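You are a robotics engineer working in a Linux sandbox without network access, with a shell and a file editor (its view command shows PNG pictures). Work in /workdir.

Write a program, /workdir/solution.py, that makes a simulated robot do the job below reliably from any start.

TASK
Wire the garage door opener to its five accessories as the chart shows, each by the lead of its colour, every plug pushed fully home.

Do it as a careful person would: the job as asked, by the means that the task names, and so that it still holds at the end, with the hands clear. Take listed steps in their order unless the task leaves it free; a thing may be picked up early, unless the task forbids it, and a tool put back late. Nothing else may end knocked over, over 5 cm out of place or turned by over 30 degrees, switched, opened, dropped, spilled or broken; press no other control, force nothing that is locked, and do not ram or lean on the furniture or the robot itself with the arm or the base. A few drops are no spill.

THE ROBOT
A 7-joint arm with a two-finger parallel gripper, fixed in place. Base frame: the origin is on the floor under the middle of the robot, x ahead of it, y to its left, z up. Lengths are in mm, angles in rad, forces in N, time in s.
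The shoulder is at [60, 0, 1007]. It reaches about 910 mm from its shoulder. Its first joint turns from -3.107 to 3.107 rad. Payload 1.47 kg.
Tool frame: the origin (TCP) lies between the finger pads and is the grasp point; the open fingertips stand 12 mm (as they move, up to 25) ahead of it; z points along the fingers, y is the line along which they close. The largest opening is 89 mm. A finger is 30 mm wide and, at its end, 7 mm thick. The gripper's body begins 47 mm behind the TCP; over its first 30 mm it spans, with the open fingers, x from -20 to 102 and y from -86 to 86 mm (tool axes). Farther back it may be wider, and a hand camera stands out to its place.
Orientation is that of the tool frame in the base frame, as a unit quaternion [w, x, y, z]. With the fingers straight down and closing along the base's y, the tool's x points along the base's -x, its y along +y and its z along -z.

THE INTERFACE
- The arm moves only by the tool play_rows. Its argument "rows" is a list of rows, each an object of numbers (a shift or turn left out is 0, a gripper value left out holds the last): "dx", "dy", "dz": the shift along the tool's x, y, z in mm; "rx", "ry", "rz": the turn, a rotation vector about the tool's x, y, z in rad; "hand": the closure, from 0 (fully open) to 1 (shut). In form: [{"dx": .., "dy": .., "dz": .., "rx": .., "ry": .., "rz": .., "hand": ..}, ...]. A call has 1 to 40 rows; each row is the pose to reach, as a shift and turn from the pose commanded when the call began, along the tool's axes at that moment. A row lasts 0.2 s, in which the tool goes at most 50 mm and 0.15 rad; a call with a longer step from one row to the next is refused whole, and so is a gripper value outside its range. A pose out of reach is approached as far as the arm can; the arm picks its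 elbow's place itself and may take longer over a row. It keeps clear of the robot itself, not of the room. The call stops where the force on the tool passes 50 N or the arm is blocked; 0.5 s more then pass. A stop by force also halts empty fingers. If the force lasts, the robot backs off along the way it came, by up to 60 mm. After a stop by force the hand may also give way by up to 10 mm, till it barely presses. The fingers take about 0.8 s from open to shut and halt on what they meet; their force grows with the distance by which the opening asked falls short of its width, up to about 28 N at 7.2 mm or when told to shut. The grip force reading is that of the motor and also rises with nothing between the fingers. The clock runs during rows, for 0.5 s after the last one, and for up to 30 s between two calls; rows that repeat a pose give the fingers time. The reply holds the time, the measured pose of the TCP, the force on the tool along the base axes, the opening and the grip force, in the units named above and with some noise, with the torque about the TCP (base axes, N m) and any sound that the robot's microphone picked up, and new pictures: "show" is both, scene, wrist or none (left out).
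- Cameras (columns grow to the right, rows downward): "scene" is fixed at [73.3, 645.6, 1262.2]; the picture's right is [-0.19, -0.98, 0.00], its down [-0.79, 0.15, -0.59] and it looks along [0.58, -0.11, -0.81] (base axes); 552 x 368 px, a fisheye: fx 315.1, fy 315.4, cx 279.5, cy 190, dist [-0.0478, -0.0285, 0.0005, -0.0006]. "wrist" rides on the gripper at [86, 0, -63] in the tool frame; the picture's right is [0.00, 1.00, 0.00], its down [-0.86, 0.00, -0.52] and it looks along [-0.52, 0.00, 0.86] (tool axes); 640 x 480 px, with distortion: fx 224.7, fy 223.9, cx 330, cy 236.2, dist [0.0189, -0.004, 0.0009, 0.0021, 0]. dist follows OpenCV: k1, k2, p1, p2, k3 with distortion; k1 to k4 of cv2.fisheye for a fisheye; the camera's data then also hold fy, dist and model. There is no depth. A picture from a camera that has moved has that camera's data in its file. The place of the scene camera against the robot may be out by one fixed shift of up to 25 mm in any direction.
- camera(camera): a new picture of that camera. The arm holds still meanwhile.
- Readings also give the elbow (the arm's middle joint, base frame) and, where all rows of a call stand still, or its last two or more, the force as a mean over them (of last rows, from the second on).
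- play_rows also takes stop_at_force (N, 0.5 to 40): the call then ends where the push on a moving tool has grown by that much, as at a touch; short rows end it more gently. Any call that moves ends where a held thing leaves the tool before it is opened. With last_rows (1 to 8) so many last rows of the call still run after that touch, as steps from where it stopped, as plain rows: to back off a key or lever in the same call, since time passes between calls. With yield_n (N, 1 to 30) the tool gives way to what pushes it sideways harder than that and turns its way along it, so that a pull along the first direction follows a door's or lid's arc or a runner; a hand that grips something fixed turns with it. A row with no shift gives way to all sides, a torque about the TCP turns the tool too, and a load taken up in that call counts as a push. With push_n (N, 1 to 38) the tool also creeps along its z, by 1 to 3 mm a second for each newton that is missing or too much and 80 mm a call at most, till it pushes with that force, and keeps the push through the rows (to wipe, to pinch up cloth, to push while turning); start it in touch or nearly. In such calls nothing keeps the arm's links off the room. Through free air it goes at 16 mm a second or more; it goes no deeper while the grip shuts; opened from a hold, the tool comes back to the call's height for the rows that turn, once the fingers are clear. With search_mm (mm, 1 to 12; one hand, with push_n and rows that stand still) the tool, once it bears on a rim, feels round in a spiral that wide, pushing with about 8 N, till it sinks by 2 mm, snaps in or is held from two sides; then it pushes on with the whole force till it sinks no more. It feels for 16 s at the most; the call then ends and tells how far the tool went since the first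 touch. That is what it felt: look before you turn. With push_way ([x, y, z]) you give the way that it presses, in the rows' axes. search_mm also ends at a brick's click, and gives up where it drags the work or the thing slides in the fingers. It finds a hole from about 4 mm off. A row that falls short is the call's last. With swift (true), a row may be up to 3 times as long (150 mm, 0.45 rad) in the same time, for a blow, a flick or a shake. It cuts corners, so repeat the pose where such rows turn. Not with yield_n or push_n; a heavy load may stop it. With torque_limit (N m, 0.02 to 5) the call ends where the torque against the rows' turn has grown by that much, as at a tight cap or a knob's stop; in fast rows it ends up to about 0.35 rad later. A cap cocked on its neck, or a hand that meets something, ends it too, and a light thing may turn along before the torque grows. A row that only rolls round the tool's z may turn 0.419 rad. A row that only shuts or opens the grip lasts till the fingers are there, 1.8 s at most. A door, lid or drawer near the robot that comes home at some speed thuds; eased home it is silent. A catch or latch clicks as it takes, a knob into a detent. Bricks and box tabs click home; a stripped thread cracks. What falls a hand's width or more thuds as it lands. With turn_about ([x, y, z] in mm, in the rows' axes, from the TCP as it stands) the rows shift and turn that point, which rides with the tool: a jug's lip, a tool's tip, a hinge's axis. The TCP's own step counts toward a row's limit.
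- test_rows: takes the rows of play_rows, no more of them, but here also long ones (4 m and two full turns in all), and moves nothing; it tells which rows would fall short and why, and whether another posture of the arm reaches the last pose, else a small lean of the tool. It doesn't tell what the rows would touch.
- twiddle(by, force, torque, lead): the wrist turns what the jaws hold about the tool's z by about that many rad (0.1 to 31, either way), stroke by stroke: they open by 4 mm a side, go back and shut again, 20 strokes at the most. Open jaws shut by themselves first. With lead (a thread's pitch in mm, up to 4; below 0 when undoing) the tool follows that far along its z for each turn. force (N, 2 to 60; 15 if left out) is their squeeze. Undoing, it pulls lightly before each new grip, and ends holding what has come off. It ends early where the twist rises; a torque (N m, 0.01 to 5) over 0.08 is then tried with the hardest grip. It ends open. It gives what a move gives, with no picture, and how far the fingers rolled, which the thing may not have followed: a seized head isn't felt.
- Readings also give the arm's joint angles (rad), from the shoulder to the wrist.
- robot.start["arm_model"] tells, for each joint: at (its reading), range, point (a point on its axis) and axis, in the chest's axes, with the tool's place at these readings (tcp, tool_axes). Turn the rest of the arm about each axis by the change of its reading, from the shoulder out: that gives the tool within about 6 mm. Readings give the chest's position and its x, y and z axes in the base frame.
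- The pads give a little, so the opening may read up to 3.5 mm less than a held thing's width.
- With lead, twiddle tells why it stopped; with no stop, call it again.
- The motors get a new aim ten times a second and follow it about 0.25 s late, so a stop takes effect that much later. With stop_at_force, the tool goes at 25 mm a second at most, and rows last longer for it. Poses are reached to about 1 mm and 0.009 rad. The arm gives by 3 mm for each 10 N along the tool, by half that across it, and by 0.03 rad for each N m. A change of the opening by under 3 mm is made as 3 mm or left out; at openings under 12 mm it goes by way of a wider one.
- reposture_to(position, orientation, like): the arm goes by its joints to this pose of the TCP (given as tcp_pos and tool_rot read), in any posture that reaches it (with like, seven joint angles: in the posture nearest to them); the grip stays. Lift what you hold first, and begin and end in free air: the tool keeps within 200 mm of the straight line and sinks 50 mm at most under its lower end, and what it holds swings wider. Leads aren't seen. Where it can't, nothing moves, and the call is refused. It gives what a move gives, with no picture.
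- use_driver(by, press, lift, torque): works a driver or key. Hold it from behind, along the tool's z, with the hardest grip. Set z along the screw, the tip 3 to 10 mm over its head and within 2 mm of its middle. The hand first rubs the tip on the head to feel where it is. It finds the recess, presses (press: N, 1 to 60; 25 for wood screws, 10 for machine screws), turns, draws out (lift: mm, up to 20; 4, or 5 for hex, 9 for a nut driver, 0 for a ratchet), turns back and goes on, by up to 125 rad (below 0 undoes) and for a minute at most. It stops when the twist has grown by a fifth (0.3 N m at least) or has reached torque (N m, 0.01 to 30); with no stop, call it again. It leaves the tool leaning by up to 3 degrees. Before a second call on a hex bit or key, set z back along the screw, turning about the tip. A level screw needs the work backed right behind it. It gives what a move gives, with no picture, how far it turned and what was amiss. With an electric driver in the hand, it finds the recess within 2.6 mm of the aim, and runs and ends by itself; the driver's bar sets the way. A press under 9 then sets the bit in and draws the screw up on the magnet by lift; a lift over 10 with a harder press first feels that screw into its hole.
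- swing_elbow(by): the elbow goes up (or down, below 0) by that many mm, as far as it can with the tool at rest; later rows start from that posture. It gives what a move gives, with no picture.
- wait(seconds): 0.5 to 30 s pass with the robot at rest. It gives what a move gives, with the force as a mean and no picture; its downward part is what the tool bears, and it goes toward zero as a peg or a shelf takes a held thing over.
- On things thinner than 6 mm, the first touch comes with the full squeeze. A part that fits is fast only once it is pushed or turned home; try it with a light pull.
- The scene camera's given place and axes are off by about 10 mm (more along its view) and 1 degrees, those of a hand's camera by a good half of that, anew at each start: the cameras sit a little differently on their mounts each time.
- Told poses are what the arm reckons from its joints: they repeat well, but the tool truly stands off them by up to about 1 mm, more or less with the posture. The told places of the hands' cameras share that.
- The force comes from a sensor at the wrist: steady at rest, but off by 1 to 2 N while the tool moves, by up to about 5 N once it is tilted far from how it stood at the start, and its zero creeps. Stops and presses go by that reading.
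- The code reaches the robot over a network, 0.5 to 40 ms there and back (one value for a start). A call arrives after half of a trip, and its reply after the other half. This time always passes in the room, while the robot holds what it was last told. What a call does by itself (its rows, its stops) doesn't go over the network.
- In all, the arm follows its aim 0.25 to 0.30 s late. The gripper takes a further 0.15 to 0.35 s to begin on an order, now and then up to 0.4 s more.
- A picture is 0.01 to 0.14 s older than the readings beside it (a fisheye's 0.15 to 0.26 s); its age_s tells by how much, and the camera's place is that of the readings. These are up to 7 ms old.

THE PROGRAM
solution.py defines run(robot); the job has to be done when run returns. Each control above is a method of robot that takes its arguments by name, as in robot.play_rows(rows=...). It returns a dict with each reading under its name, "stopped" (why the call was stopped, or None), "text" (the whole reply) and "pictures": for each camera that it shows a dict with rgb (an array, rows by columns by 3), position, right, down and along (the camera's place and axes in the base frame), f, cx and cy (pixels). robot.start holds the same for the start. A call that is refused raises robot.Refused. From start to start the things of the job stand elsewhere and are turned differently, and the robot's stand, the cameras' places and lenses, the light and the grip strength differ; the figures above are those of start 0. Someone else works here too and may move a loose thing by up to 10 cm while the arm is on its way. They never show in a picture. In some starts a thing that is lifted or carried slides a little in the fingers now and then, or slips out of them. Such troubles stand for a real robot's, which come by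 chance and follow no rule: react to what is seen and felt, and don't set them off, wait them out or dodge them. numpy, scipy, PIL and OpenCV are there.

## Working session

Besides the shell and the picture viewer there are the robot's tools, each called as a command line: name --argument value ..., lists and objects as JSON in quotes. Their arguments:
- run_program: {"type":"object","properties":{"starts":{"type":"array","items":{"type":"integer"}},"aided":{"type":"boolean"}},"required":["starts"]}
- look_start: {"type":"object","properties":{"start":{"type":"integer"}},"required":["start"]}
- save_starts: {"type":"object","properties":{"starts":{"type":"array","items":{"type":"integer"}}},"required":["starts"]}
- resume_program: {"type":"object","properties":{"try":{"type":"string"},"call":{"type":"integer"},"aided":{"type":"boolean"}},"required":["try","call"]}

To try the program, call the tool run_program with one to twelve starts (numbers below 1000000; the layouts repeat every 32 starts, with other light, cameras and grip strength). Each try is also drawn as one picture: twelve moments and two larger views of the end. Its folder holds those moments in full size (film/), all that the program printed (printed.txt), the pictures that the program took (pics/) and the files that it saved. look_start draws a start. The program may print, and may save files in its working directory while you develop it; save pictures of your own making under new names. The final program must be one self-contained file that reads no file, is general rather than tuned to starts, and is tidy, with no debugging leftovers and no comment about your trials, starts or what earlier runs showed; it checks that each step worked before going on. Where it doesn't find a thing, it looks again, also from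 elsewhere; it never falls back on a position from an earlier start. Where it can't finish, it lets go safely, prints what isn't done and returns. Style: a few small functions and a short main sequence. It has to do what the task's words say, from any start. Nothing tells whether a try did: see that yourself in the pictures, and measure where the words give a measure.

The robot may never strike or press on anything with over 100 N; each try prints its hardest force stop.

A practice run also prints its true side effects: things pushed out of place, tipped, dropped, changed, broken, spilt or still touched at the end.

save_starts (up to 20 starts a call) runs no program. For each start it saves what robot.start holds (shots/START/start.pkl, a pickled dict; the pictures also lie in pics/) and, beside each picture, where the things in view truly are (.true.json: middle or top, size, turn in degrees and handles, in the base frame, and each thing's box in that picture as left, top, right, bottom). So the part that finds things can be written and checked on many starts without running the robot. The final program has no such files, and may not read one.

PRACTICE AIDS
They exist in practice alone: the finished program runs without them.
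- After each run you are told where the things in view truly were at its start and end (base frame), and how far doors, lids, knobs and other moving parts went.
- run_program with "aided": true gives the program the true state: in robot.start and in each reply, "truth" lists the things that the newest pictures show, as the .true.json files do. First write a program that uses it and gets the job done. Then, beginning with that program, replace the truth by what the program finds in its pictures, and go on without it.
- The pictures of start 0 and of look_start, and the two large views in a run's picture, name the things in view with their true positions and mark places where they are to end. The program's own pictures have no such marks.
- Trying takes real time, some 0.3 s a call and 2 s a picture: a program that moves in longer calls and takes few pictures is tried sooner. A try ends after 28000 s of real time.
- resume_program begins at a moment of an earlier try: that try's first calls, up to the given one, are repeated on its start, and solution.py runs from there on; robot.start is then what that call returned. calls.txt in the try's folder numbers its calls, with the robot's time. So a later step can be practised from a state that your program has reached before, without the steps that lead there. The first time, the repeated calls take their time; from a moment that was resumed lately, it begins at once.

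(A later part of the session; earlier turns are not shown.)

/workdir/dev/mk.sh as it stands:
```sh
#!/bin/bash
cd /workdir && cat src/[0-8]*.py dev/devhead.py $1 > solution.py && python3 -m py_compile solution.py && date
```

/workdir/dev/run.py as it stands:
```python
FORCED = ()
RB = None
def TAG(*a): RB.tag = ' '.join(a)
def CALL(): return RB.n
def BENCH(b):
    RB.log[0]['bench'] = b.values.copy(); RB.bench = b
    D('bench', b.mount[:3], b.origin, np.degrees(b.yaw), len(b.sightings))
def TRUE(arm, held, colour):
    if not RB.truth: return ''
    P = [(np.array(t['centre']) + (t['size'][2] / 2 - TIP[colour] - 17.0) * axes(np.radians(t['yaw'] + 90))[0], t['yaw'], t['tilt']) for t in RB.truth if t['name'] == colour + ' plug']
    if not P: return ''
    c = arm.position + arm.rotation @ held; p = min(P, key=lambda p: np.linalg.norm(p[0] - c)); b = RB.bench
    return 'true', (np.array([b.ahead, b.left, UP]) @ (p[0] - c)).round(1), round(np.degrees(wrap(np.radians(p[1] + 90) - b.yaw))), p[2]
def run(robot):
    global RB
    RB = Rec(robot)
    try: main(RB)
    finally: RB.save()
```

View /workdir/view/a.png

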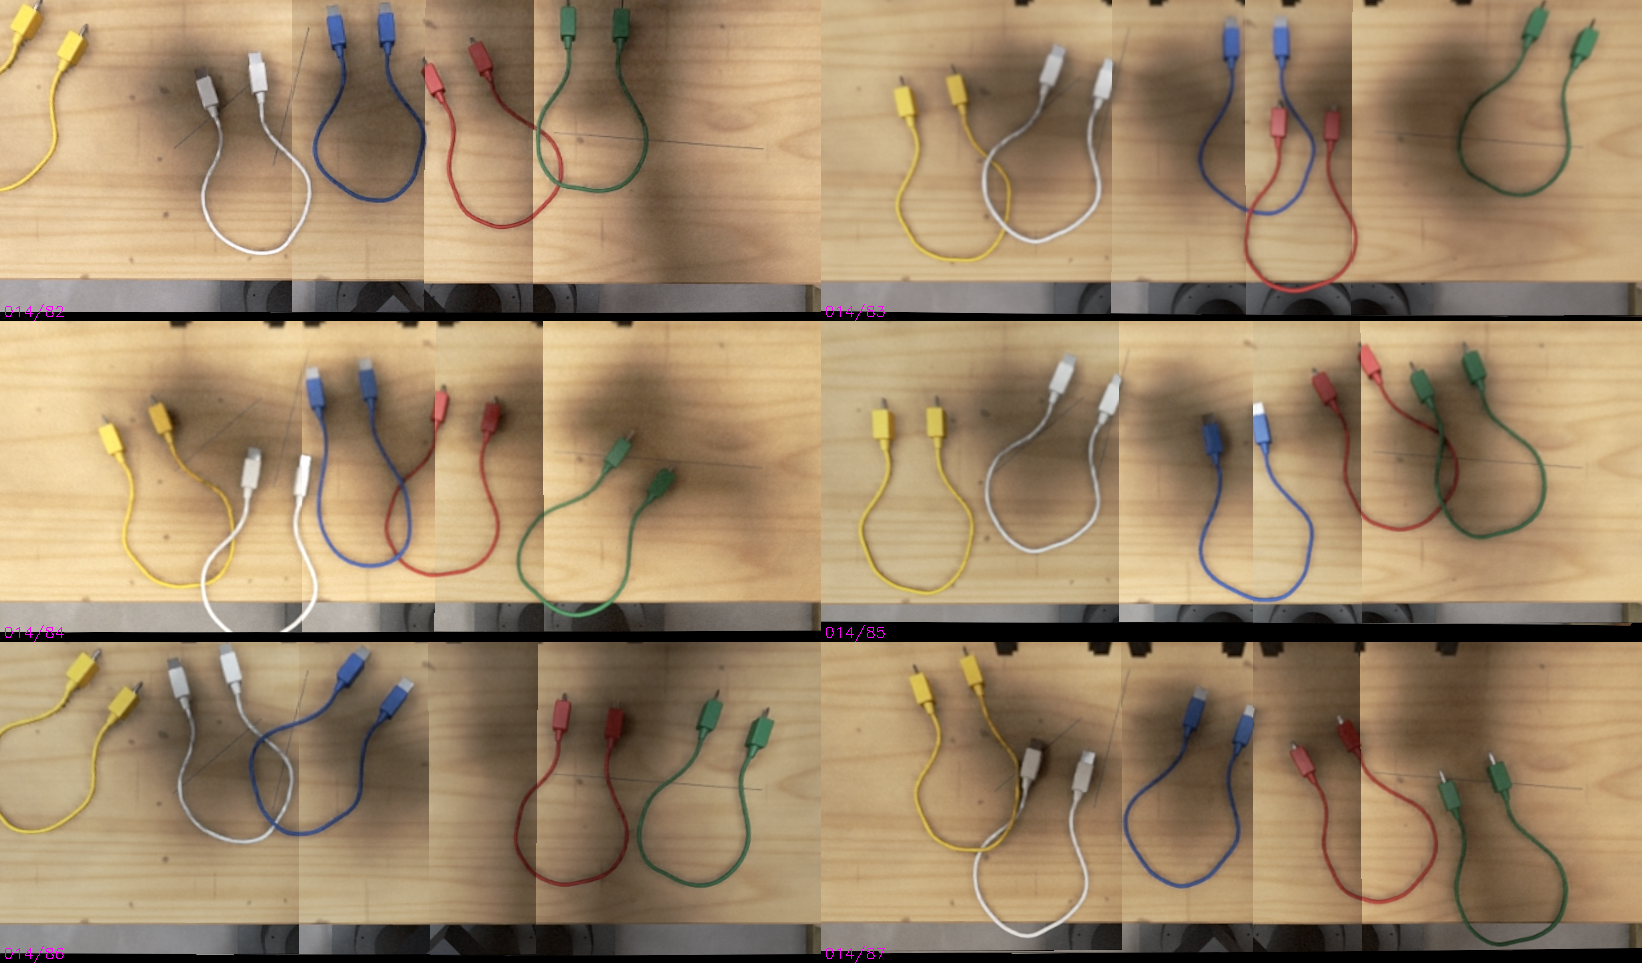

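```bash
cd /workdir && cp -r src src_v12 && bash dev/mk.sh dev/run.py
```

```text
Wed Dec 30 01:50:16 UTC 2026
```

run_program --starts '[128,129,133,134,138,139,140,142,143,144,145,154]' --aided true

```text
start 128: the program ran to its end; ended at 1384 s after 679 calls; force stops 0; side effects: none; picture: runs/015_start128/film.png
truly, at the start (base frame, mm): yellow lead middle [393.0, 542.0, 743.0]; yellow plug middle [500.0, 525.0, 747.0], turned -85.0 degrees; yellow plug middle [495.0, 577.0, 747.0], turned -85.0 degrees; blue lead middle [404.0, 201.0, 743.0]; blue plug middle [510.0, 215.0, 747.0], turned -96.0 degrees; blue plug middle [504.0, 163.0, 747.0], turned -97.0 degrees; white lead middle [368.0, 283.0, 744.0]; white plug middle [466.0, 327.0, 747.0], turned -51.0 degrees; white plug middle [434.0, 367.0, 747.0], turned -51.0 degrees; red lead middle [361.0, 22.0, 744.0]; red plug middle [427.0, 101.0, 747.0], turned -55.0 degrees; red plug middle [465.0, 60.0, 747.0], turned -56.0 degrees; green lead middle [323.0, -5.0, 743.0]; green plug middle [436.0, -21.0, 748.0], turned -109.0 degrees; green plug middle [404.0, -67.0, 747.0], turned -112.0 degrees
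truly, at the end (base frame, mm): yellow lead middle [477.0, 446.0, 765.0]; yellow plug middle [572.0, 340.0, 790.0], turned -90.0 degrees; yellow plug middle [572.0, 550.0, 790.0], turned -90.0 degrees; blue lead middle [482.0, 177.0, 761.0]; blue plug middle [571.0, 294.0, 790.0], turned -89.0 degrees; blue plug middle [571.0, 60.0, 789.0], turned -90.0 degrees; white lead middle [477.0, 351.0, 763.0]; white plug middle [572.0, 250.0, 790.0], turned -90.0 degrees; white plug middle [572.0, 450.0, 790.0], turned -90.0 degrees; red lead middle [484.0, 84.0, 761.0]; red plug middle [570.0, 205.0, 790.0], turned -89.0 degrees; red plug middle [569.0, -36.0, 789.0], turned -92.0 degrees; green lead middle [493.0, 16.0, 770.0]; green plug middle [572.0, 160.0, 790.0], turned -90.0 degrees; wiring chart middle [889.0, 623.0, 873.0], turned -85.0 degrees
All ten plugs are home.

start 129: the program ran to its end; ended at 1249 s after 653 calls; force stops 0; side effects: none; picture: runs/015_start129/film.png
truly, at the start (base frame, mm): yellow lead middle [-1.0, 563.0, 743.0]; yellow plug middle [97.0, 605.0, 747.0], turned -53.0 degrees; yellow plug middle [66.0, 647.0, 747.0], turned -53.0 degrees; blue lead middle [226.0, 324.0, 743.0]; blue plug middle [296.0, 406.0, 748.0], turned -54.0 degrees; blue plug middle [326.0, 363.0, 747.0], turned -55.0 degrees; white lead middle [200.0, 360.0, 744.0]; white plug middle [258.0, 452.0, 747.0], turned -17.0 degrees; white plug middle [208.0, 467.0, 747.0], turned -17.0 degrees; red lead middle [386.0, 185.0, 744.0]; red plug middle [395.0, 290.0, 747.0], turned -18.0 degrees; red plug middle [445.0, 274.0, 747.0], turned -18.0 degrees; green lead middle [434.0, 146.0, 744.0]; green plug middle [498.0, 234.0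, 748.0], turned -48.0 degrees; green plug middle [529.0, 193.0, 747.0], turned -50.0 degrees
truly, at the end (base frame, mm): yellow lead middle [128.0, 547.0, 765.0]; yellow plug middle [270.0, 539.0, 790.0], turned -45.0 degrees; yellow plug middle [121.0, 687.0, 790.0], turned -45.0 degrees; blue lead middle [320.0, 361.0, 762.0]; blue plug middle [302.0, 506.0, 790.0], turned -44.0 degrees; white lead middle [195.0, 479.0, 763.0]; white plug middle [333.0, 475.0, 790.0], turned -46.0 degrees; white plug middle [192.0, 616.0, 790.0], turned -44.0 degrees; red lead middle [388.0, 296.0, 761.0]; green lead middle [443.0, 255.0, 771.0]; wiring chart middle [340.0, 992.0, 873.0], turned -39.0 degrees
All ten plugs are home.

start 133: the program ran to its end; ended at 990 s after 520 calls; force stops 0; side effects: none; picture: runs/015_start133/film.png
truly, at the start (base frame, mm): yellow lead middle [433.0, 566.0, 743.0]; yellow plug middle [508.0, 488.0, 747.0], turned -123.0 degrees; yellow plug middle [536.0, 532.0, 747.0], turned -123.0 degrees; blue lead middle [429.0, 195.0, 744.0]; blue plug middle [519.0, 253.0, 747.0], turned -72.0 degrees; blue plug middle [535.0, 204.0, 747.0], turned -72.0 degrees; white lead middle [416.0, 330.0, 743.0]; white plug middle [520.0, 305.0, 747.0], turned -89.0 degrees; white plug middle [519.0, 357.0, 747.0], turned -89.0 degrees; red lead middle [402.0, 154.0, 743.0]; red plug middle [512.0, 152.0, 748.0], turned -97.0 degrees; red plug middle [491.0, 108.0, 747.0], turned -103.0 degrees; green lead middle [430.0, 43.0, 743.0]; green plug middle [534.0, 15.0, 747.0], turned -119.0 degrees; green plug middle [508.0, -31.0, 747.0], turned -119.0 degrees
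truly, at the end (base frame, mm): yellow lead middle [477.0, 445.0, 765.0]; yellow plug middle [572.0, 340.0, 790.0], turned -90.0 degrees; yellow plug middle [572.0, 550.0, 790.0], turned -90.0 degrees; blue lead middle [482.0, 178.0, 762.0]; blue plug middle [571.0, 295.0, 790.0], turned -89.0 degrees; blue plug middle [571.0, 60.0, 790.0], turned -90.0 degrees; white lead middle [476.0, 350.0, 763.0]; white plug middle [572.0, 250.0, 790.0], turned -90.0 degrees; white plug middle [571.0, 450.0, 790.0], turned -89.0 degrees; red lead middle [483.0, 84.0, 761.0]; red plug middle [568.0, 205.0, 790.0], turned -90.0 degrees; red plug middle [570.0, -37.0, 790.0], turned -91.0 degrees; green lead middle [493.0, 16.0, 772.0]; green plug middle [572.0, 160.0, 790.0], turned -90.0 degrees; green plug middle [572.0, -128.0, 790.0], turned -91.0 degrees
All ten plugs are home.

start 134: the program ran to its end; ended at 963 s after 493 calls; force stops 0; side effects: none; picture: runs/015_start134/film.png
truly, at the start (base frame, mm): yellow lead middle [80.0, 639.0, 743.0]; yellow plug middle [185.0, 663.0, 747.0], turned -63.0 degrees; yellow plug middle [161.0, 709.0, 747.0], turned -63.0 degrees; blue lead middle [224.0, 461.0, 744.0]; blue plug middle [278.0, 549.0, 747.0], turned -49.0 degrees; blue plug middle [320.0, 516.0, 747.0], turned -45.0 degrees; white lead middle [189.0, 563.0, 743.0]; white plug middle [281.0, 611.0, 747.0], turned -48.0 degrees; white plug middle [250.0, 657.0, 747.0], turned -46.0 degrees; red lead middle [411.0, 289.0, 743.0]; red plug middle [473.0, 375.0, 747.0], turned -50.0 degrees; red plug middle [506.0, 335.0, 747.0], turned -50.0 degrees; green lead middle [531.0, 204.0, 743.0]; green plug middle [587.0, 296.0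, 747.0], turned -45.0 degrees; green plug middle [624.0, 259.0, 747.0], turned -45.0 degrees
truly, at the end (base frame, mm): yellow lead middle [198.0, 617.0, 765.0]; yellow plug middle [340.0, 610.0, 790.0], turned -45.0 degrees; yellow plug middle [192.0, 758.0, 790.0], turned -45.0 degrees; blue lead middle [392.0, 431.0, 762.0]; blue plug middle [372.0, 577.0, 790.0], turned -44.0 degrees; blue plug middle [538.0, 411.0, 790.0], turned -45.0 degrees; white lead middle [266.0, 549.0, 763.0]; white plug middle [404.0, 546.0, 790.0], turned -45.0 degrees; white plug middle [262.0, 687.0, 790.0], turned -44.0 degrees; red lead middle [459.0, 367.0, 761.0]; red plug middle [435.0, 512.0, 790.0], turned -44.0 degrees; red plug middle [605.0, 342.0, 790.0], turned -46.0 degrees; green lead middle [514.0, 325.0, 771.0]; green plug middle [468.0, 482.0, 790.0], turned -45.0 degrees; green plug middle [671.0, 279.0, 790.0], turned -46.0 degrees
All ten plugs are home.

start 138: the program ran to its end; ended at 1238 s after 669 calls; force stops 0; side effects: none; picture: runs/015_start138/film.png
truly, at the start (base frame, mm): yellow lead middle [-7.0, 543.0, 743.0]; yellow plug middle [80.0, 606.0, 747.0], turned -40.0 degrees; yellow plug middle [40.0, 639.0, 747.0], turned -40.0 degrees; blue lead middle [237.0, 350.0, 744.0]; blue plug middle [226.0, 457.0, 747.0], turned -8.0 degrees; blue plug middle [277.0, 450.0, 747.0], turned -8.0 degrees; white lead middle [116.0, 409.0, 743.0]; white plug middle [165.0, 504.0, 747.0], turned -13.0 degrees; white plug middle [115.0, 516.0, 747.0], turned -13.0 degrees; red lead middle [248.0, 284.0, 743.0]; red plug middle [304.0, 373.0, 747.0], turned -46.0 degrees; red plug middle [339.0, 336.0, 747.0], turned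 -46.0 degrees; green lead middle [381.0, 151.0, 743.0]; green plug middle [464.0, 220.0, 747.0], turned -64.0 degrees; green plug middle [486.0, 173.0, 747.0], turned -64.0 degrees
truly, at the end (base frame, mm): yellow lead middle [128.0, 547.0, 765.0]; yellow plug middle [270.0, 539.0, 790.0], turned -45.0 degrees; yellow plug middle [121.0, 687.0, 790.0], turned -44.0 degrees; blue lead middle [321.0, 360.0, 762.0]; blue plug middle [301.0, 507.0, 790.0], turned -44.0 degrees; blue plug middle [467.0, 341.0, 790.0], turned -45.0 degrees; white lead middle [196.0, 478.0, 762.0]; white plug middle [333.0, 475.0, 790.0], turned -44.0 degrees; white plug middle [192.0, 616.0, 790.0], turned -43.0 degrees; red lead middle [388.0, 296.0, 761.0]; red plug middle [364.0, 442.0, 790.0], turned -44.0 degrees; red plug middle [534.0, 271.0, 790.0], turned -46.0 degrees; green lead middle [444.0, 254.0, 771.0]; green plug middle [397.0, 411.0, 790.0], turned -44.0 degrees; green plug middle [601.0, 208.0, 790.0], turned -46.0 degrees; wiring chart middle [407.0, 938.0, 873.0], turned -61.0 degrees
All ten plugs are home.

start 139: the program ran to its end; ended at 1076 s after 539 calls; force stops 0; side effects: none; picture: runs/015_start139/film.png
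truly, at the start (base frame, mm): yellow lead middle [396.0, 467.0, 743.0]; yellow plug middle [503.0, 454.0, 747.0], turned -83.0 degrees; yellow plug middle [496.0, 505.0, 747.0], turned -83.0 degrees; blue lead middle [410.0, 71.0, 744.0]; blue plug middle [503.0, 123.0, 747.0], turned -74.0 degrees; blue plug middle [518.0, 73.0, 748.0], turned -77.0 degrees; white lead middle [396.0, 306.0, 743.0]; white plug middle [499.0, 278.0, 747.0], turned -91.0 degrees; white plug middle [500.0, 330.0, 747.0], turned -91.0 degrees; red lead middle [411.0, -2.0, 744.0]; red plug middle [515.0, 11.0, 747.0], turned -96.0 degrees; red plug middle [510.0, -41.0, 747.0], turned -96.0 degrees; green lead middle [389.0, -156.0, 743.0]; green plug middle [474.0, -89.0, 747.0], turned -65.0 degrees; green plug middle [495.0, -136.0, 747.0], turned -65.0 degrees
truly, at the end (base frame, mm): yellow lead middle [477.0, 346.0, 764.0]; yellow plug middle [572.0, 240.0, 789.0], turned -90.0 degrees; yellow plug middle [572.0, 450.0, 790.0], turned -89.0 degrees; blue lead middle [482.0, 78.0, 762.0]; blue plug middle [571.0, 195.0, 790.0], turned -89.0 degrees; blue plug middle [571.0, -40.0, 790.0], turned -90.0 degrees; white lead middle [477.0, 250.0, 763.0]; white plug middle [571.0, 150.0, 790.0], turned -90.0 degrees; white plug middle [572.0, 350.0, 790.0], turned -90.0 degrees; red lead middle [484.0, -16.0, 762.0]; red plug middle [570.0, 105.0, 790.0], turned -89.0 degrees; red plug middle [570.0, -137.0, 790.0], turned -90.0 degrees; green lead middle [493.0, -84.0, 771.0]; green plug middle [571.0, 60.0, 790.0], turned -90.0 degrees; green plug middle [572.0, -228.0, 790.0], turned -91.0 degrees; wiring chart middle [853.0, 385.0, 873.0], turned -80.0 degrees
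All ten plugs are home.

start 140: the program ran to its end; ended at 952 s after 492 calls; force stops 0; side effects: none; picture: runs/015_start140/film.png
truly, at the start (base frame, mm): yellow lead middle [93.0, 511.0, 744.0]; yellow plug middle [172.0, 585.0, 747.0], turned -33.0 degrees; yellow plug middle [129.0, 612.0, 747.0], turned -32.0 degrees; blue lead middle [320.0, 275.0, 743.0]; blue plug middle [356.0, 376.0, 747.0], turned -33.0 degrees; blue plug middle [400.0, 348.0, 747.0], turned -34.0 degrees; white lead middle [135.0, 429.0, 743.0]; white plug middle [236.0, 482.0, 747.0], turned -50.0 degrees; white plug middle [194.0, 505.0, 748.0], turned -57.0 degrees; red lead middle [329.0, 204.0, 744.0]; red plug middle [399.0, 283.0, 748.0], turned -57.0 degrees; red plug middle [430.0, 238.0, 747.0], turned -57.0 degrees; green lead middle [435.0, 114.0, 743.0]; green plug middle [500.0, 200.0, 747.0], turned -51.0 degrees; green plug middle [533.0, 160.0, 747.0], turned -51.0 degrees
truly, at the end (base frame, mm): yellow lead middle [163.0, 511.0, 765.0]; yellow plug middle [305.0, 503.0, 790.0], turned -45.0 degrees; yellow plug middle [157.0, 652.0, 790.0], turned -44.0 degrees; blue lead middle [357.0, 325.0, 762.0]; blue plug middle [337.0, 471.0, 790.0], turned -43.0 degrees; blue plug middle [503.0, 305.0, 790.0], turned -46.0 degrees; white lead middle [230.0, 444.0, 763.0]; white plug middle [368.0, 440.0, 790.0], turned -45.0 degrees; white plug middle [227.0, 581.0, 790.0], turned -45.0 degrees; red lead middle [424.0, 261.0, 761.0]; red plug middle [399.0, 406.0, 790.0], turned -44.0 degrees; red plug middle [570.0, 236.0, 790.0], turned -45.0 degrees; green lead middle [479.0, 219.0, 771.0]; green plug middle [433.0, 376.0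, 790.0], turned -45.0 degrees; green plug middle [636.0, 173.0, 790.0], turned -45.0 degrees; wiring chart middle [401.0, 807.0, 873.0], turned -27.0 degrees
All ten plugs are home.

start 142: the program ran to its end; ended at 874 s after 450 calls; force stops 0; side effects: none; picture: runs/015_start142/film.png
truly, at the start (base frame, mm): yellow lead middle [-4.0, 476.0, 741.0]; yellow plug middle [73.0, 552.0, 748.0], turned -32.0 degrees; yellow plug middle [28.0, 578.0, 747.0], turned -32.0 degrees; blue lead middle [210.0, 354.0, 743.0]; blue plug middle [265.0, 446.0, 747.0], turned -45.0 degrees; blue plug middle [302.0, 409.0, 747.0], turned -45.0 degrees; white lead middle [99.0, 551.0, 743.0]; white plug middle [206.0, 551.0, 747.0], turned -76.0 degrees; white plug middle [193.0, 601.0, 747.0], turned -76.0 degrees; red lead middle [310.0, 267.0, 743.0]; red plug middle [329.0, 371.0, 747.0], turned -24.0 degrees; red plug middle [376.0, 350.0, 747.0], turned -24.0 degrees; green lead middle [431.0, 235.0, 743.0]; green plug middle [472.0, 335.0, 747.0], turned -36.0 degrees; green plug middle [514.0, 304.0, 747.0], turned -36.0 degrees
truly, at the end (base frame, mm): yellow lead middle [161.0, 584.0, 765.0]; yellow plug middle [305.0, 574.0, 789.0], turned -45.0 degrees; yellow plug middle [157.0, 722.0, 790.0], turned -44.0 degrees; blue lead middle [357.0, 396.0, 761.0]; blue plug middle [337.0, 542.0, 790.0], turned -44.0 degrees; blue plug middle [503.0, 376.0, 790.0], turned -45.0 degrees; white lead middle [229.0, 515.0, 762.0]; white plug middle [368.0, 510.0, 790.0], turned -45.0 degrees; white plug middle [227.0, 651.0, 790.0], turned -44.0 degrees; red lead middle [424.0, 331.0, 761.0]; red plug middle [399.0, 477.0, 790.0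], turned -45.0 degrees; red plug middle [570.0, 306.0, 790.0], turned -46.0 degrees; green lead middle [478.0, 290.0, 771.0]; green plug middle [432.0, 447.0, 790.0], turned -45.0 degrees; green plug middle [636.0, 243.0, 790.0], turned -46.0 degrees; wiring chart middle [227.0, 984.0, 873.0], turned -24.0 degrees
All ten plugs are home.

start 143: the program ran to its end; ended at 1792 s after 926 calls; force stops 0; side effects: none; picture: runs/015_start143/film.png
truly, at the start (base frame, mm): yellow lead middle [18.0, 561.0, 743.0]; blue lead middle [200.0, 369.0, 744.0]; blue plug middle [278.0, 455.0, 748.0], turned -50.0 degrees; blue plug middle [288.0, 408.0, 747.0], turned -48.0 degrees; white lead middle [264.0, 413.0, 744.0]; white plug middle [308.0, 509.0, 747.0], turned -7.0 degrees; white plug middle [255.0, 521.0, 747.0], turned -12.0 degrees; red lead middle [342.0, 342.0, 745.0]; red plug middle [352.0, 447.0, 747.0], turned -19.0 degrees; red plug middle [400.0, 430.0, 747.0], turned -21.0 degrees; green lead middle [518.0, 171.0, 743.0]; green plug middle [569.0, 266.0, 747.0], turned -42.0 degrees; green plug middle [607.0, 231.0, 747.0], turned -42.0 degrees
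truly, at the end (base frame, mm): yellow lead middle [164.0, 583.0, 762.0]; yellow plug middle [305.0, 574.0, 789.0], turned -45.0 degrees; yellow plug middle [157.0, 723.0, 790.0], turned -45.0 degrees; blue lead middle [362.0, 388.0, 765.0]; blue plug middle [337.0, 541.0, 790.0], turned -43.0 degrees; white lead middle [264.0, 509.0, 761.0]; white plug middle [368.0, 510.0, 790.0], turned -45.0 degrees; white plug middle [227.0, 651.0, 790.0], turned -43.0 degrees; red lead middle [424.0, 341.0, 767.0]; green lead middle [472.0, 297.0, 775.0]; wiring chart middle [429.0, 1026.0, 873.0], turned -50.0 degrees
All ten plugs are home.

start 144: the program ran to its end; ended at 1164 s after 602 calls; force stops 0; side effects: none; picture: runs/015_start144/film.png
truly, at the start (base frame, mm): yellow lead middle [72.0, 519.0, 743.0]; yellow plug middle [140.0, 603.0, 748.0], turned -26.0 degrees; yellow plug middle [93.0, 625.0, 747.0], turned -25.0 degrees; blue lead middle [181.0, 334.0, 744.0]; blue plug middle [261.0, 409.0, 747.0], turned -60.0 degrees; blue plug middle [282.0, 362.0, 747.0], turned -61.0 degrees; white lead middle [144.0, 459.0, 744.0]; white plug middle [249.0, 489.0, 747.0], turned -59.0 degrees; white plug middle [219.0, 532.0, 747.0], turned -62.0 degrees; red lead middle [237.0, 250.0, 743.0]; red plug middle [323.0, 310.0, 747.0], turned -70.0 degrees; red plug middle [342.0, 261.0, 747.0], turned -70.0 degrees; green lead middle [328.0, 141.0, 743.0]; green plug middle [392.0, 228.0, 747.0], turned -50.0 degrees; green plug middle [425.0, 188.0, 747.0], turned -50.0 degrees
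truly, at the end (base frame, mm): yellow lead middle [128.0, 546.0, 765.0]; yellow plug middle [270.0, 539.0, 790.0], turned -45.0 degrees; yellow plug middle [121.0, 687.0, 790.0], turned -45.0 degrees; blue lead middle [321.0, 361.0, 762.0]; blue plug middle [301.0, 507.0, 790.0], turned -44.0 degrees; blue plug middle [467.0, 341.0, 790.0], turned -46.0 degrees; white lead middle [195.0, 479.0, 763.0]; white plug middle [333.0, 475.0, 790.0], turned -46.0 degrees; white plug middle [192.0, 616.0, 790.0], turned -45.0 degrees; red lead middle [389.0, 296.0, 761.0]; red plug middle [364.0, 442.0, 790.0], turned -45.0 degrees; red plug middle [535.0, 271.0, 790.0], turned -45.0 degrees; green lead middle [443.0, 255.0, 771.0]; green plug middle [397.0, 412.0, 790.0], turned -45.0 degrees; green plug middle [601.0, 208.0, 790.0], turned -46.0 degrees; wiring chart middle [407.0, 921.0, 873.0], turned -46.0 degrees
All ten plugs are home.

start 145: the program ran to its end; ended at 1170 s after 624 calls; force stops 0; side effects: none; picture: runs/015_start145/film.png
truly, at the start (base frame, mm): yellow lead middle [422.0, 538.0, 743.0]; yellow plug middle [526.0, 511.0, 747.0], turned -90.0 degrees; yellow plug middle [527.0, 563.0, 747.0], turned -90.0 degrees; blue lead middle [430.0, 287.0, 743.0]; blue plug middle [540.0, 280.0, 747.0], turned -115.0 degrees; blue plug middle [519.0, 233.0, 747.0], turned -115.0 degrees; white lead middle [374.0, 368.0, 742.0]; white plug middle [448.0, 291.0, 747.0], turned -122.0 degrees; white plug middle [476.0, 335.0, 747.0], turned -122.0 degrees; red lead middle [481.0, 130.0, 743.0]; red plug middle [579.0, 169.0, 747.0], turned -82.0 degrees; red plug middle [585.0, 118.0, 747.0], turned -83.0 degrees;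 green lead middle [426.0, -72.0, 743.0]; green plug middle [529.0, -103.0, 747.0], turned -121.0 degrees; green plug middle [503.0, -148.0, 747.0], turned -121.0 degrees
truly, at the end (base frame, mm): yellow lead middle [527.0, 396.0, 765.0]; yellow plug middle [622.0, 290.0, 790.0], turned -89.0 degrees; yellow plug middle [621.0, 500.0, 790.0], turned -89.0 degrees; blue lead middle [531.0, 125.0, 761.0]; blue plug middle [621.0, 244.0, 790.0], turned -88.0 degrees; blue plug middle [621.0, 10.0, 790.0], turned -91.0 degrees; white lead middle [526.0, 302.0, 762.0]; white plug middle [621.0, 200.0, 790.0], turned -91.0 degrees; white plug middle [621.0, 399.0, 790.0], turned -88.0 degrees; red lead middle [533.0, 29.0, 759.0]; red plug middle [620.0, 155.0, 789.0], turned -90.0 degrees; red plug middle [619.0, -87.0, 789.0], turned -91.0 degrees; green lead middle [543.0, -34.0, 771.0]; green plug middle [622.0, 110.0, 790.0], turned -90.0 degrees; green plug middle [622.0, -178.0, 790.0], turned -91.0 degrees; wiring chart middle [908.0, 445.0, 873.0], turned -69.0 degrees
All ten plugs are home.

start 154: the program ran to its end; ended at 1052 s after 527 calls; force stops 0; side effects: none; picture: runs/015_start154/film.png
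truly, at the start (base frame, mm): yellow lead middle [47.0, 520.0, 744.0]; yellow plug middle [155.0, 540.0, 748.0], turned -66.0 degrees; yellow plug middle [128.0, 589.0, 747.0], turned -64.0 degrees; blue lead middle [293.0, 268.0, 743.0]; blue plug middle [323.0, 370.0, 747.0], turned -30.0 degrees; blue plug middle [368.0, 344.0, 747.0], turned -31.0 degrees; white lead middle [159.0, 507.0, 743.0]; white plug middle [262.0, 538.0, 747.0], turned -59.0 degrees; white plug middle [235.0, 583.0, 747.0], turned -59.0 degrees; red lead middle [421.0, 250.0, 744.0]; red plug middle [465.0, 345.0, 747.0], turned -38.0 degrees; red plug middle [506.0, 314.0, 747.0], turned -38.0 degrees; green lead middle [444.0, 223.0, 744.0]; green plug middle [542.0, 277.0, 748.0], turned -75.0 degrees; green plug middle [547.0, 225.0, 747.0], turned -72.0 degrees
truly, at the end (base frame, mm): yellow lead middle [199.0, 547.0, 765.0]; yellow plug middle [340.0, 539.0, 790.0], turned -45.0 degrees; yellow plug middle [192.0, 687.0, 790.0], turned -45.0 degrees; blue lead middle [392.0, 361.0, 762.0]; blue plug middle [372.0, 507.0, 790.0], turned -45.0 degrees; blue plug middle [538.0, 341.0, 790.0], turned -45.0 degrees; white lead middle [266.0, 479.0, 762.0]; white plug middle [404.0, 475.0, 790.0], turned -45.0 degrees; white plug middle [263.0, 616.0, 790.0], turned -44.0 degrees; red lead middle [459.0, 296.0, 761.0]; red plug middle [435.0, 442.0, 790.0], turned -45.0 degrees; red plug middle [605.0, 271.0, 790.0], turned -46.0 degrees; green lead middle [514.0, 255.0, 771.0]; green plug middle [468.0, 412.0, 790.0], turned -45.0 degrees; green plug middle [671.0, 208.0, 790.0], turned -46.0 degrees
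All ten plugs are home.
```

```bash
cd /workdir && python3 dev/sum.py 'runs/015*' -bad | grep -v 'hook .* None' | grep -v ',None' | cut -c1-330 | head -150
```

```text
##### runs/015_start128
unhook white #38 120 76 119,76,38,0.92,150,117,38,0.89 | park at [129. -53.] | FLIP | cl44 e-10,-0:8 s0.97 | laid
unhook green #103  150 -269  149,-270,-19,0.95 | park at [ 97. -141.] | REFUSED reposture_to it found no way there; nothing moved | REFUSED reposture_to it found no way there; nothing moved | REFUSED reposture_to it found no way there; nothing moved | REFUSED reposture_to it found no way there; nothing moved | REFUSED reposture_
green beam receiver #184  157,-324,-52,0.97, 148,-268,-36,0.8 | FLIP | T0.6,-0.5,-1.,0,90 | rise 2.85 | levelled 7.35 False | p11.1:13,0,-3 | SEARCH 6.83[-20.8 -1.6 0.6] | max27 OK | g0.8
red backup battery #247  118,-194,52,0.98, 157,-151,54,0.81 | FLIP | T0.1,-0.,-0.3,0,90 | rise 2.60 | levelled 6.70 False | p6.5:15,0,-2 | SEARCH 5.76[-19.7 -1.8 -0.8] | max24 OK | g0.8
blue port 2 #342  75,-34,-21,0.89, 79,-84,-23,0.89 | T1.2,0.5,-0.1,0,90 | rise 3.10 | levelled 7.99 False | p14.0:12,1,-3 | SEARCH 7.42[-21.4 -1.3 -0.9] | max28 OK | g-1.4
green beam receiver #412  96,-314,33,0.78 | park at [ 90. -329.] | cl124 e-50,-0:0 s0.76 | touch 3.35 | laid!
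red port 4 #444  154,-154,77,0.9 | FLIP | T-0.7,-0.3,-0.8,0,90 | rise 2.10 | p6.1:11,2,-1 | SEARCH 4.97[-18.9 -1.7 0.1] | max19 OK | g0.2
blue entry keypad #479 83,-7,-9,0.95 | FLIP | T-0.8,0.1,-1.,0,90 | rise 2.60 | levelled 6.70 False | p13.5:14,1,-4 | SEARCH 5.90[-19.9 -1.5 0.1] | max17 OK | g0.1
final False | port 3 0.84 2.91 1.38 | port 1 0.88 -2.54 0.61
##### runs/015_start129
unhook blue #21  88 -24  98,-74,-10,0.76, 88,-24,-10,0.76 | park at [138. 35.] | FLIP | touch -1.54 | laid
unhook white #75 142 -39 146,-39,-12,0.88 | park at [81. 35.] | FLIP | cl160 e-20,-0:8 s0.95 | laid
unhook red #151  122 -308  117,-310,-14,0.86 | park at [ 77. -222.] | FLIP | cl8 e0,0:8 s1.00 | laid
green beam receiver #169  76,-338,-1,0.88, 67,-287,-1,0.73 | T-0.4,-0.4,-0.2,-1,90 | rise 2.60 | levelled 6.70 False | p11.2:12,-1,-1 | SEARCH 8.32[-22.3 0.4 -0.3] | max29 OK | g0.8
green beam receiver #216  68,-285,-2,0.77 | park at [ 90. -331.] | laid | REFUSED reposture_to it found no way there; nothing moved
red backup battery #238  79,-227,22,0.95, 100,-176,26,0.96 | T0.1,-0.3,-0.,0,93 | rise 2.35 | p6.4:12,-1,-2 | SEARCH 3.16[-17.1 0.2 -0.3] | OK | g3.2
white wall control #273 109,82,19,0.92,79,35,27,0.97 | FLIP | T-0.9,0.4,-0.1,0,90 | p7.4:3,0,-0 | max12 OK | g0.2 | note 300 {'out of reach, approached as far as the arm can': 'row 7 (row 7: joint 6 at its end (1 is at the sho | snag [ 41.85 198.79 186.7 ] [-0.2 0.3 -0.2] None | note 302 {'out of reach, approached as far as the 
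blue port 2 #363  98,-71,-33,0.81 | park at [90. -3.] | laid | REFUSED reposture_to it found no way there; nothing moved
red port 4 #390  99,-177,34,0.94 | FLIP | T0.3,0.4,-0.3,0,93 | p7.9:11,-0,-2 | SEARCH 6.89[-20.8 0.1 0.4] | c5 | max18 OK | g2.1
final False | port 3 0.83 3.77 -0.42 | p-1.3:40,-0,-6 | pressed -1.30 | note 641 {'stopped in row 14': 'the held thing left the tool; the commanded pose is now the measured one'}
##### runs/015_start133
unhook blue #75  132 -111  119,-115,-23,0.91 | park at [ 65. -47.] | cl256 e-40,0:4 s1.00 | w 3.20
red backup battery #173  92,-143,-15,0.73, 71,-99,-6,0.96 | FLIP | T0.3,-0.1,-0.2,0,90 | p6.6:12,0,-2 | SEARCH 5.82[-19.8 -0.3 0.3] | max18 OK | g0.9
red port 4 #316  64,-102,50,0.98 | FLIP | T0.8,-0.3,-0.1,1,90 | p5.1:13,1,-2 | SEARCH 2.85[-16.8 -0.2 0.1] | OK | g2.8
final False | wall control 0.81 2.6 0.11
##### runs/015_start134
red backup battery #143  88,-221,-7,1.0, 83,-171,-6,1.0 | T-0.5,0.,-1.,0,90 | p5.8:11,-1,-2 | SEARCH 4.59[-18.5 0.2 0.1] | max15 OK | g0.6
red port 4 #280  80,-175,29,0.96 | FLIP | T-0.1,0.1,-1.3,0,90 | p6.0:12,1,-1 | SEARCH 5.22[-19.2 0.0 -0.0] | max18 OK | g0.8
blue entry keypad #319 85,-1,-9,0.98 | FLIP | T0.5,0.1,-2.,0,99 | p8.5:12,0,-1 | SEARCH 4.74[-18.7 -0.3 1.4] | max16 OK | g0.7
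##### runs/015_start138
unhook red #27 108 -51 108,-50,1,1.0, 109,-102,-3,0.99 | park at [129. 12.] | FLIP | cl28 e0,0:16 s1.00 | touch 8.26
unhook red #39 108 -51 109,-51,0,1.0, 110,-102,-2,0.99 | park at [129. 12.] | FLIP | cl44 e10,-0:0 s1.00 | touch 5.97 | laid!
unhook blue #60 73 22 81,22,34,0.96 | park at [159. -76.] | FLIP | touch 6.05 | laid!
unhook red #80 129 12 131,14,35,0.99 | park at [108. -51.] | FLIP | touch 6.38 | laid!
unhook blue #96 159 -76 148,-78,-15,0.96 | park at [73. 22.] | FLIP | cl92 e-40,0:0 s0.99 | touch 6.49 | laid!
red backup battery #173  109,-102,-3,0.96,110,-50,3,0.92 | FLIP | touch 5.99 | T0.4,0.8,5.6,0,90 | p6.4:12,1,-1 | SEARCH 2.85[-16.8 -1.5 0.0] | OK | g2.7
white wall control #225 140,184,32,0.99,113,140,32,0.98 | REFUSED reposture_to it found no way there; nothing moved | REFUSED reposture_to it found no way there; nothing moved | REFUSED reposture_to it found no way there; nothing moved | FLIP | touch 6.11 | T0.1,0.4,5.8,0,90 | rise 2.85 | levelled 7.35 False | p13.3:15,2,-3 | SE
blue port 2 #273 107,62,31,0.99,76,24,34,0.97 | park at [90. 3.] | FLIP | touch 6.04 | laid!
white port 3 #447  92,134,-20,0.98 | touch 6.02 | nohole | T-1.,0.3,5.5,0,90 | p12.5:14,1,-4 | SEARCH 5.23[-19.2 -2.1 0.9 ] | max32 OK | g-0.9
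final False | port 3 0.78 4.13 1.28 | note 593 {'stopped in row 3': 'the arm was blocked (hand on something outside); the commanded pose is now the  | p-0.9:16,0,-3 | pressed -0.93
final False | p-0.9:40,-1,-5 | pressed -0.90
##### runs/015_start139
unhook blue #25  68 -78  68,-77,12,0.89 | park at [ 121. -160.] | FLIP | touch 2.29 | laid
unhook blue #61  121 -160  120,-162,-11,0.9 | park at [ 68. -77.] | FLIP | cl32 e-10,0:4 s1.00 | laid
unhook red #79 124 -65 119,-66,31,0.97 | park at [ 69. -139.] | FLIP | cl92 e-0,25:8 s1.00 | laid
red backup battery #155  73,-192,-7,0.89, 69,-139,-5,0.98 | FLIP | nohole | T0.2,0.1,-0.8,0,90 | p5.7:16,-1,-3 | SEARCH 5.27[-19.2 -0.5 -0.6] | max22 OK | g0.5
red port 4 #286  65,-144,35,1.0 | FLIP | nohole | T-0.7,0.7,-0.4,0,90 | p6.5:12,0,-2 | SEARCH 5.15[-19.1 -0.8 0.5] | max17 OK | g1.1
yellow beam sender #373  90,353,9,0.98, 89,255,-4,0.99 | nohole | T-0.4,0.8,-0.7,0,90 | rise 2.60 | levelled 6.70 False | p9.9:12,2,-1 | SEARCH 7.59[-21.5 -1.7 0. ] | max21 OK | g0.7
yellow port 1 #450  83,251,-8,0.98 | T0.8,0.5,-0.4,0,90 | rise 2.85 | levelled 7.35 False | p10.8:13,2,-2 | SEARCH 7.87[-21.8 -0.9 0.0] | max25 OK | g1.0
##### runs/015_start140
red backup battery #142  109,-185,-13,0.99, 100,-133,-11,1.0 | FLIP | T-0.2,0.1,-0.6,0,91 | p5.8:12,-1,-2 | SEARCH 4.96[-18.9 -0.3 -0.2] | max19 OK | g0.6
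##### runs/015_start142
green beam receiver #29  58,-249,9,0.96, 65,-198,8,0.91 | T-0.1,0.3,-1.1,0,90 | rise 2.85 | levelled 7.35 False | p9.1:11,-0,-1 | SEARCH 6.72[-20.7 0. -0.3] | max21 OK | g0.0
red backup battery #91  120,-120,20,0.92,138,-72,22,0.99 | nohole | T0.,-0.2,-0.4,0,90 | p5.4:13,-0,-3 | SEARCH 4.22[-18.2 -0.2 -0.1] | max17 OK | g0.4
yellow port 1 #354 127,125,-45,0.97 | cl52 e0,0:20 s1.00 | touch 2.42 | T-1.4,-0.3,-0.5,0,89 | rise 4.10 | levelled 10.57 False | p9.0:14,2,-3 | SEARCH 6.01[-20.0 -0.0 0.7] | max19 OK | g-1.3
##### runs/015_start143
red backup battery #83  46,-80,24,0.99, 68,-34,29,1.0 | T-0.2,-0.,-0.5,0,90 | p6.1:12,-1,-3 | SEARCH 4.99[-18.9 -0.0 -0.0] | max20 OK | g0.4
white wall control #171  24,-65,144,0.72 | park at [150. 95.] | way None None
white wall control #173  18,-69,-30,0.67 | park at [150. 95.] | way None None
white wall control #181  23,-64,145,0.63 | no tug 0
white wall control #183  24,-64,144,0.7 | park at [150. 95.] | way None None
red port 4 #226  61,-53,-27,0.92 | T1.7,-0.4,-0.5,0,90 | rise 3.35 | levelled 8.64 False | p9.2:14,0,-3 | note 251 {'stopped in row 3': 'the held thing left the tool; the commanded pose is now the measured one'} | SEARCH 9.14[-23.1 1.3 -2.3] | c4 | note 259 {'stopped in row 3': 'the held thing left the tool; the commanded pose i
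white wall control #331 101,-6,-97,0.54 | park at [140. 95.] | weak close view [] 0.24 | cl448 e10,25:0 s0.54 | w 0.00
white wall control #358 109,-1,-93,0.55 | park at [150. 95.] | weak close view [] 0.33 | cl480 e-0,25:0 s0.55 | w 0.00
white wall control #379 110,1,-91,0.55 | tug [111. 41.] cost 57.44 touch -1.12 w 2.90 | tugged False
white wall control #395  38,-84,-28,0.8 | park at [150. 95.] | cl164 e-30,25:0 s0.62 | w 0.00
white port 3 #473  38,-96,-36,0.77 | weak close view [0.52] 0.52 | cl180 e-10,-25:0 s0.77 | w 0.00
white port 3 #494  75,256,-157,0.58 | way None None
white port 3 #502  28,-81,-54,0.74 | tug [119. 53.] cost 104.12 touch -0.14 w 2.90 | tugged False
white port 3 #520 115,-19,-11,0.93 | cl300 e-40,-0:0 s0.91 | w 3.50
white port 3 #534  87,-19,-3,0.93 | cl36 e0,0:36 s0.89 | T5.6,-0.5,-0.9,168,90 | rise 3.10 | levelled 7.99 False | p13.0:13,1,-2 | SEARCH 12.98[-26.9 4.3 0.9] | putting back None 15.10 [-0.8 0.7 -1. ] | laid
yellow port 1 #590 135,220,-42,0.99 | T-0.4,0.1,-0.7,0,90 | rise 3.85 | levelled 9.93 False | p10.4:12,2,-0 | SEARCH 7.08[-21.0 0.5 0.5] | max22 OK | g-0.0
final False | port 4 -0.15 9.57 -13.85 | port 3 0.72 3.24 0.29
red backup battery #684  48,-48,18,1.0 | park at [ 150. -182.] | laid! | snag [ 140.34 -153.04 68.26] [ 1. 4.7 -0.9] stopped in row 2: the force on the tool changed by
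red port 4 #717  122,-155,0,0.91 | FLIP | cl380 e-40,0:0 s0.96 | w 4.10
red port 4 #736  96,-156,-1,0.59 | FLIP | cl304 e40,-0:0 s0.71 | putting back stopped in row 11: the force on the tool changed by as much as was asked; the commanded pose now  | laid! | snag [ 111.14 -151.12 72.16] [ 2.8 3.3 -0.7] stopped in row 4: the force on the tool changed by
red port 4 #763  82,-153,-6,0.89 | FLIP | cl96 e20,0:0 s0.90 | T0.8,-0.4,2.1,0,76 | rise 8.35 | levelled 21.53 False | p8.8:12,-1,-2 | SEARCH 7.32[-21.3 0.1 -0.9] | c3 | p-3.8:34,0,-0 | c5 | p2.4:42,0,-4 | pressed 2.44
final False | port 4 1.00 4.7 -0.05 | max35 OK | pressed -1.60 | g-1.7 | port 3 0.79 4.09 0.36 | p-1.7:39,-0,-6 | pressed -1.65
##### runs/015_start144
unhook white #68 115 233 112,232,39,0.98 | park at [ 65. 121.] | FLIP | cl132 e-0,25:0 s0.98 | laid
red backup battery #242  154,-158,-39,0.93, 131,-113,-39,0.88 | FLIP | T-0.1,-0.2,-0.8,0,90 | p5.2:15,-0,-3 | SEARCH 4.27[-18.2 -0. -0.5 ] | max16 OK | g0.1
##### runs/015_start145
red backup battery #82  49,-82,7,0.96, 56,-31,9,0.98 | T-1.3,1.,0.2,0,90 | rise 3.35 | levelled 8.64 False | p6.2:12,-1,-2 | SEARCH 4.95[-18.9 -0.6 -0.4] | max34 OK | g-0.4
white wall control #143 160,136,-31,0.92,186,92,-33,0.99 | REFUSED reposture_to it found no way there; nothing moved | cl132 e-40,0:8 s0.97 | nohole | T-0.4,1.3,1.,0,90 | rise 2.10 | p12.7:12,2,-2 | SEARCH 4.76[-18.7 -1.2 -1.3] | max11 OK | g0.1
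blue port 2 #201 74,63,-19,0.98,89,-2,-19,0.97 | nohole | T-0.2,1.4,0.4,0,91 | rise 2.10 | p13.7:13,2,-4 | SEARCH 5.82[-19.8 -1.5 -0.5] | max12 OK | g1.5
yellow beam sender #339 111,360,12,0.99,138,233,-11,0.99 | T0.8,1.6,0.8,0,90 | rise 3.85 | levelled 9.93 False | p15.6:12,3,-1 | SEARCH 9.35[-23.3 -1.3 -0.6] | max26 OK | g2.0
white port 3 #384 138,101,-53,0.86 | nohole | T-1.2,1.2,0.6,0,90 | rise 4.10 | levelled 10.57 False | p10.5:13,2,-2 | SEARCH 7.74[-21.7 -1.5 -1.5] | max35 OK | g-3.4
yellow port 1 #428 121,148,-61,0.95 | cl84 e20,0:0 s1.00 | T-13.5,1.7,1.7,0,87 | rise 8.60 | levelled 22.17 False | p5.1:-0,-0,0 | p-1.5:37,2,-3 | c6 | p8.7:40,2,-3 | pressed 8.73
final False | port 3 0.82 3.03 0.89 | port 1 0.98 9.97 1.54 | p6.7:41,1,-2 | pressed 6.71 | wall control 0.84 2.72 -0.32
final False | port 3 0.87 3.05 0.83 | port 1 0.90 6.13 0.08 | max19 OK | pressed -0.97 | g-1.0 | wall control 0.90 3.22 -1.
##### runs/015_start154
unhook green #31  58 -237  58,-237,-30,0.9 | park at [ 107. -169.] | FLIP | cl20 e0,0:20 s1.00 | laid
unhook green #69  107 -169  105,-170,1,0.88 | park at [ 65. -237.] | FLIP | cl12 e0,0:8 s0.99 | laid
unhook red #89  118 -233  117,-234,-18,0.99 | park at [ 65. -187.] | FLIP | cl152 e-20,0:0 s1.00 | laid
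green beam receiver #111  91,-277,-20,0.96, 64,-239,-24,0.93 | T-0.5,0.1,-0.7,0,90 | rise 2.85 | levelled 7.35 False | p11.0:12,-2,-1 | SEARCH 7.91[-21.9 -0.2 -0.8] | max28 OK | g0.0
```

```bash
cd /workdir && cat dev/lib.py | head -40; head -30 runs/015_start138/dbg.txt | cut -c1-200; ls runs/015_start138 runs/015_start138/film | head -40
```

```text
import glob, pickle, time, sys, os
for f in sorted(glob.glob('/workdir/src/[0-8]*.py')): exec(compile(open(f).read(), f, 'exec'))
np.set_printoptions(precision=2, suppress=True, linewidth=220)
def load(d):
    L = pickle.load(open(d if d.endswith('.pkl') else d + '/log.pkl', 'rb'))
    for r in L:
        for p in (r.get('pictures') or {}).values():
            if 'png' in p: p['rgb'] = cv2.imdecode(p['png'], 1)
    return L
def pics(L): return [r for r in L if (r.get('pictures') or {}).get('wrist')]
def refit(L):
    """Calibrate from a run's survey pictures."""
    P = pics(L); v = L[0].get('bench')
    B = Bench(v[6:9], v[9]); B.adopt(v.copy())
    for r in [r for r in P if r.get('tag') == 'survey'][-5:]: B.sight(View(r, B.mount), 5)
    B.first[8] = 789.6; B.doubt[8] = 0.1; B.fit(); return B
def true_plugs(r):
    out = []
    for t in r['truth']:
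        if t['name'].endswith('plug'):
            c = t['name'].split()[0]; yaw = np.radians(t['yaw'] + 90)
            out.append((c, np.array(t['centre']) + (t['size'][2] / 2 - TIP[c] - 16.3) * axes(yaw)[0], yaw, t['tilt']))
    return out
bench [-0.88 -1.42 -6.16] [341.53 484.44 784.48] 45.12 24
== hook yellow white call 19 (None, None) [(array([104., 272.]), 7), (array([108., 323.]), 8), (array([141., 183.]), 31), (array([112., 140.]), 31)]
== hook white blue call 21 (None, None) [(array([113., 141.]), 32), (array([142., 185.]), 34), (array([105.,  63.]), 38), (array([74., 23.]), 38)]
== hook blue red call 25 (107, 142) [(array([73., 22.]), 36), (array([105.,  63.]), 38), (array([108., -51.]), 1), (array([ 110., -103.]), -3)]
== unhook red call 27 [108. -51.] [(array([108., -50.]), 1, 1.0), (array([ 109., -102.]), -3, 0.99)]
  park at [129.  12.]
  way 0.26 -0.00 [ 0.21  0.45  1.08  2.04  2.4  -0.76  0.92]
  clutter 28.00 entry 0.00 0.00 16.00 score 1.00
  touched 742.75 8.26
== unhook red call 39 [108. -51.] [(array([109., -51.]), 0, 1.0), (array([ 110., -102.]), -2, 0.99)]
  park at [129.  12.]
  way 0.26 -0.00 [ 0.2   0.45  1.09  2.05  2.39 -0.77  0.93]
  clutter 44.00 entry 10.00 -0.00 0.00 score 1.00
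  touched 740.45 5.97
  width 15.20 28.00
  laid [129.7   12.07   7.42] 14.70 stopped in row 6: the force on the tool changed by as much as was asked; the commanded pose now lies on the row's line, as far along as the tool got
== unhook blue call 60 [73. 22.] [(array([81., 22.]), 34, 0.96)]
  park at [159. -76.]
  way 0.26 -0.00 [ 1.54  0.48 -0.66  1.81 -2.57 -0.78 -0.79]
  clutter 0.00 entry 0.00 0.00 0.00 score 1.00
  touched 740.54 6.05
  width 14.70 27.60
  laid [159.1  -75.96   7.7 ] 14.70 stopped in row 7: the force on the tool changed by as much as was asked; the commanded pose now lies on the row's line, as far along as the tool got
== unhook red call 80 [129.  12.] [(array([131.,  14.]), 35, 0.99)]
  park at [108. -51.]
  way 0.26 -0.00 [ 1.91  0.42 -1.05  2.06 -2.41 -0.75 -0.96]
  clutter 0.00 entry 0.00 0.00 0.00 score 1.00
  touched 740.87 6.38
  width 14.70 27.80
  laid [107.88 -51.14   7.63] 14.70 stopped in row 7: the force on the tool changed by as much as was asked; the commanded pose now lies on the row's line, as far along as the tool got
runs/015_start138:
calls.txt
dbg.txt
film
film.png
log.pkl
pics
printed.txt
solution.py

runs/015_start138/film:
00_0s.png
01_40s.png
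02_87s.png
03_133s.png
04_198s.png
05_280s.png
06_447s.png
07_613s.png
08_801s.png
09_940s.png
10_1098s.png
11_1238s.png
```

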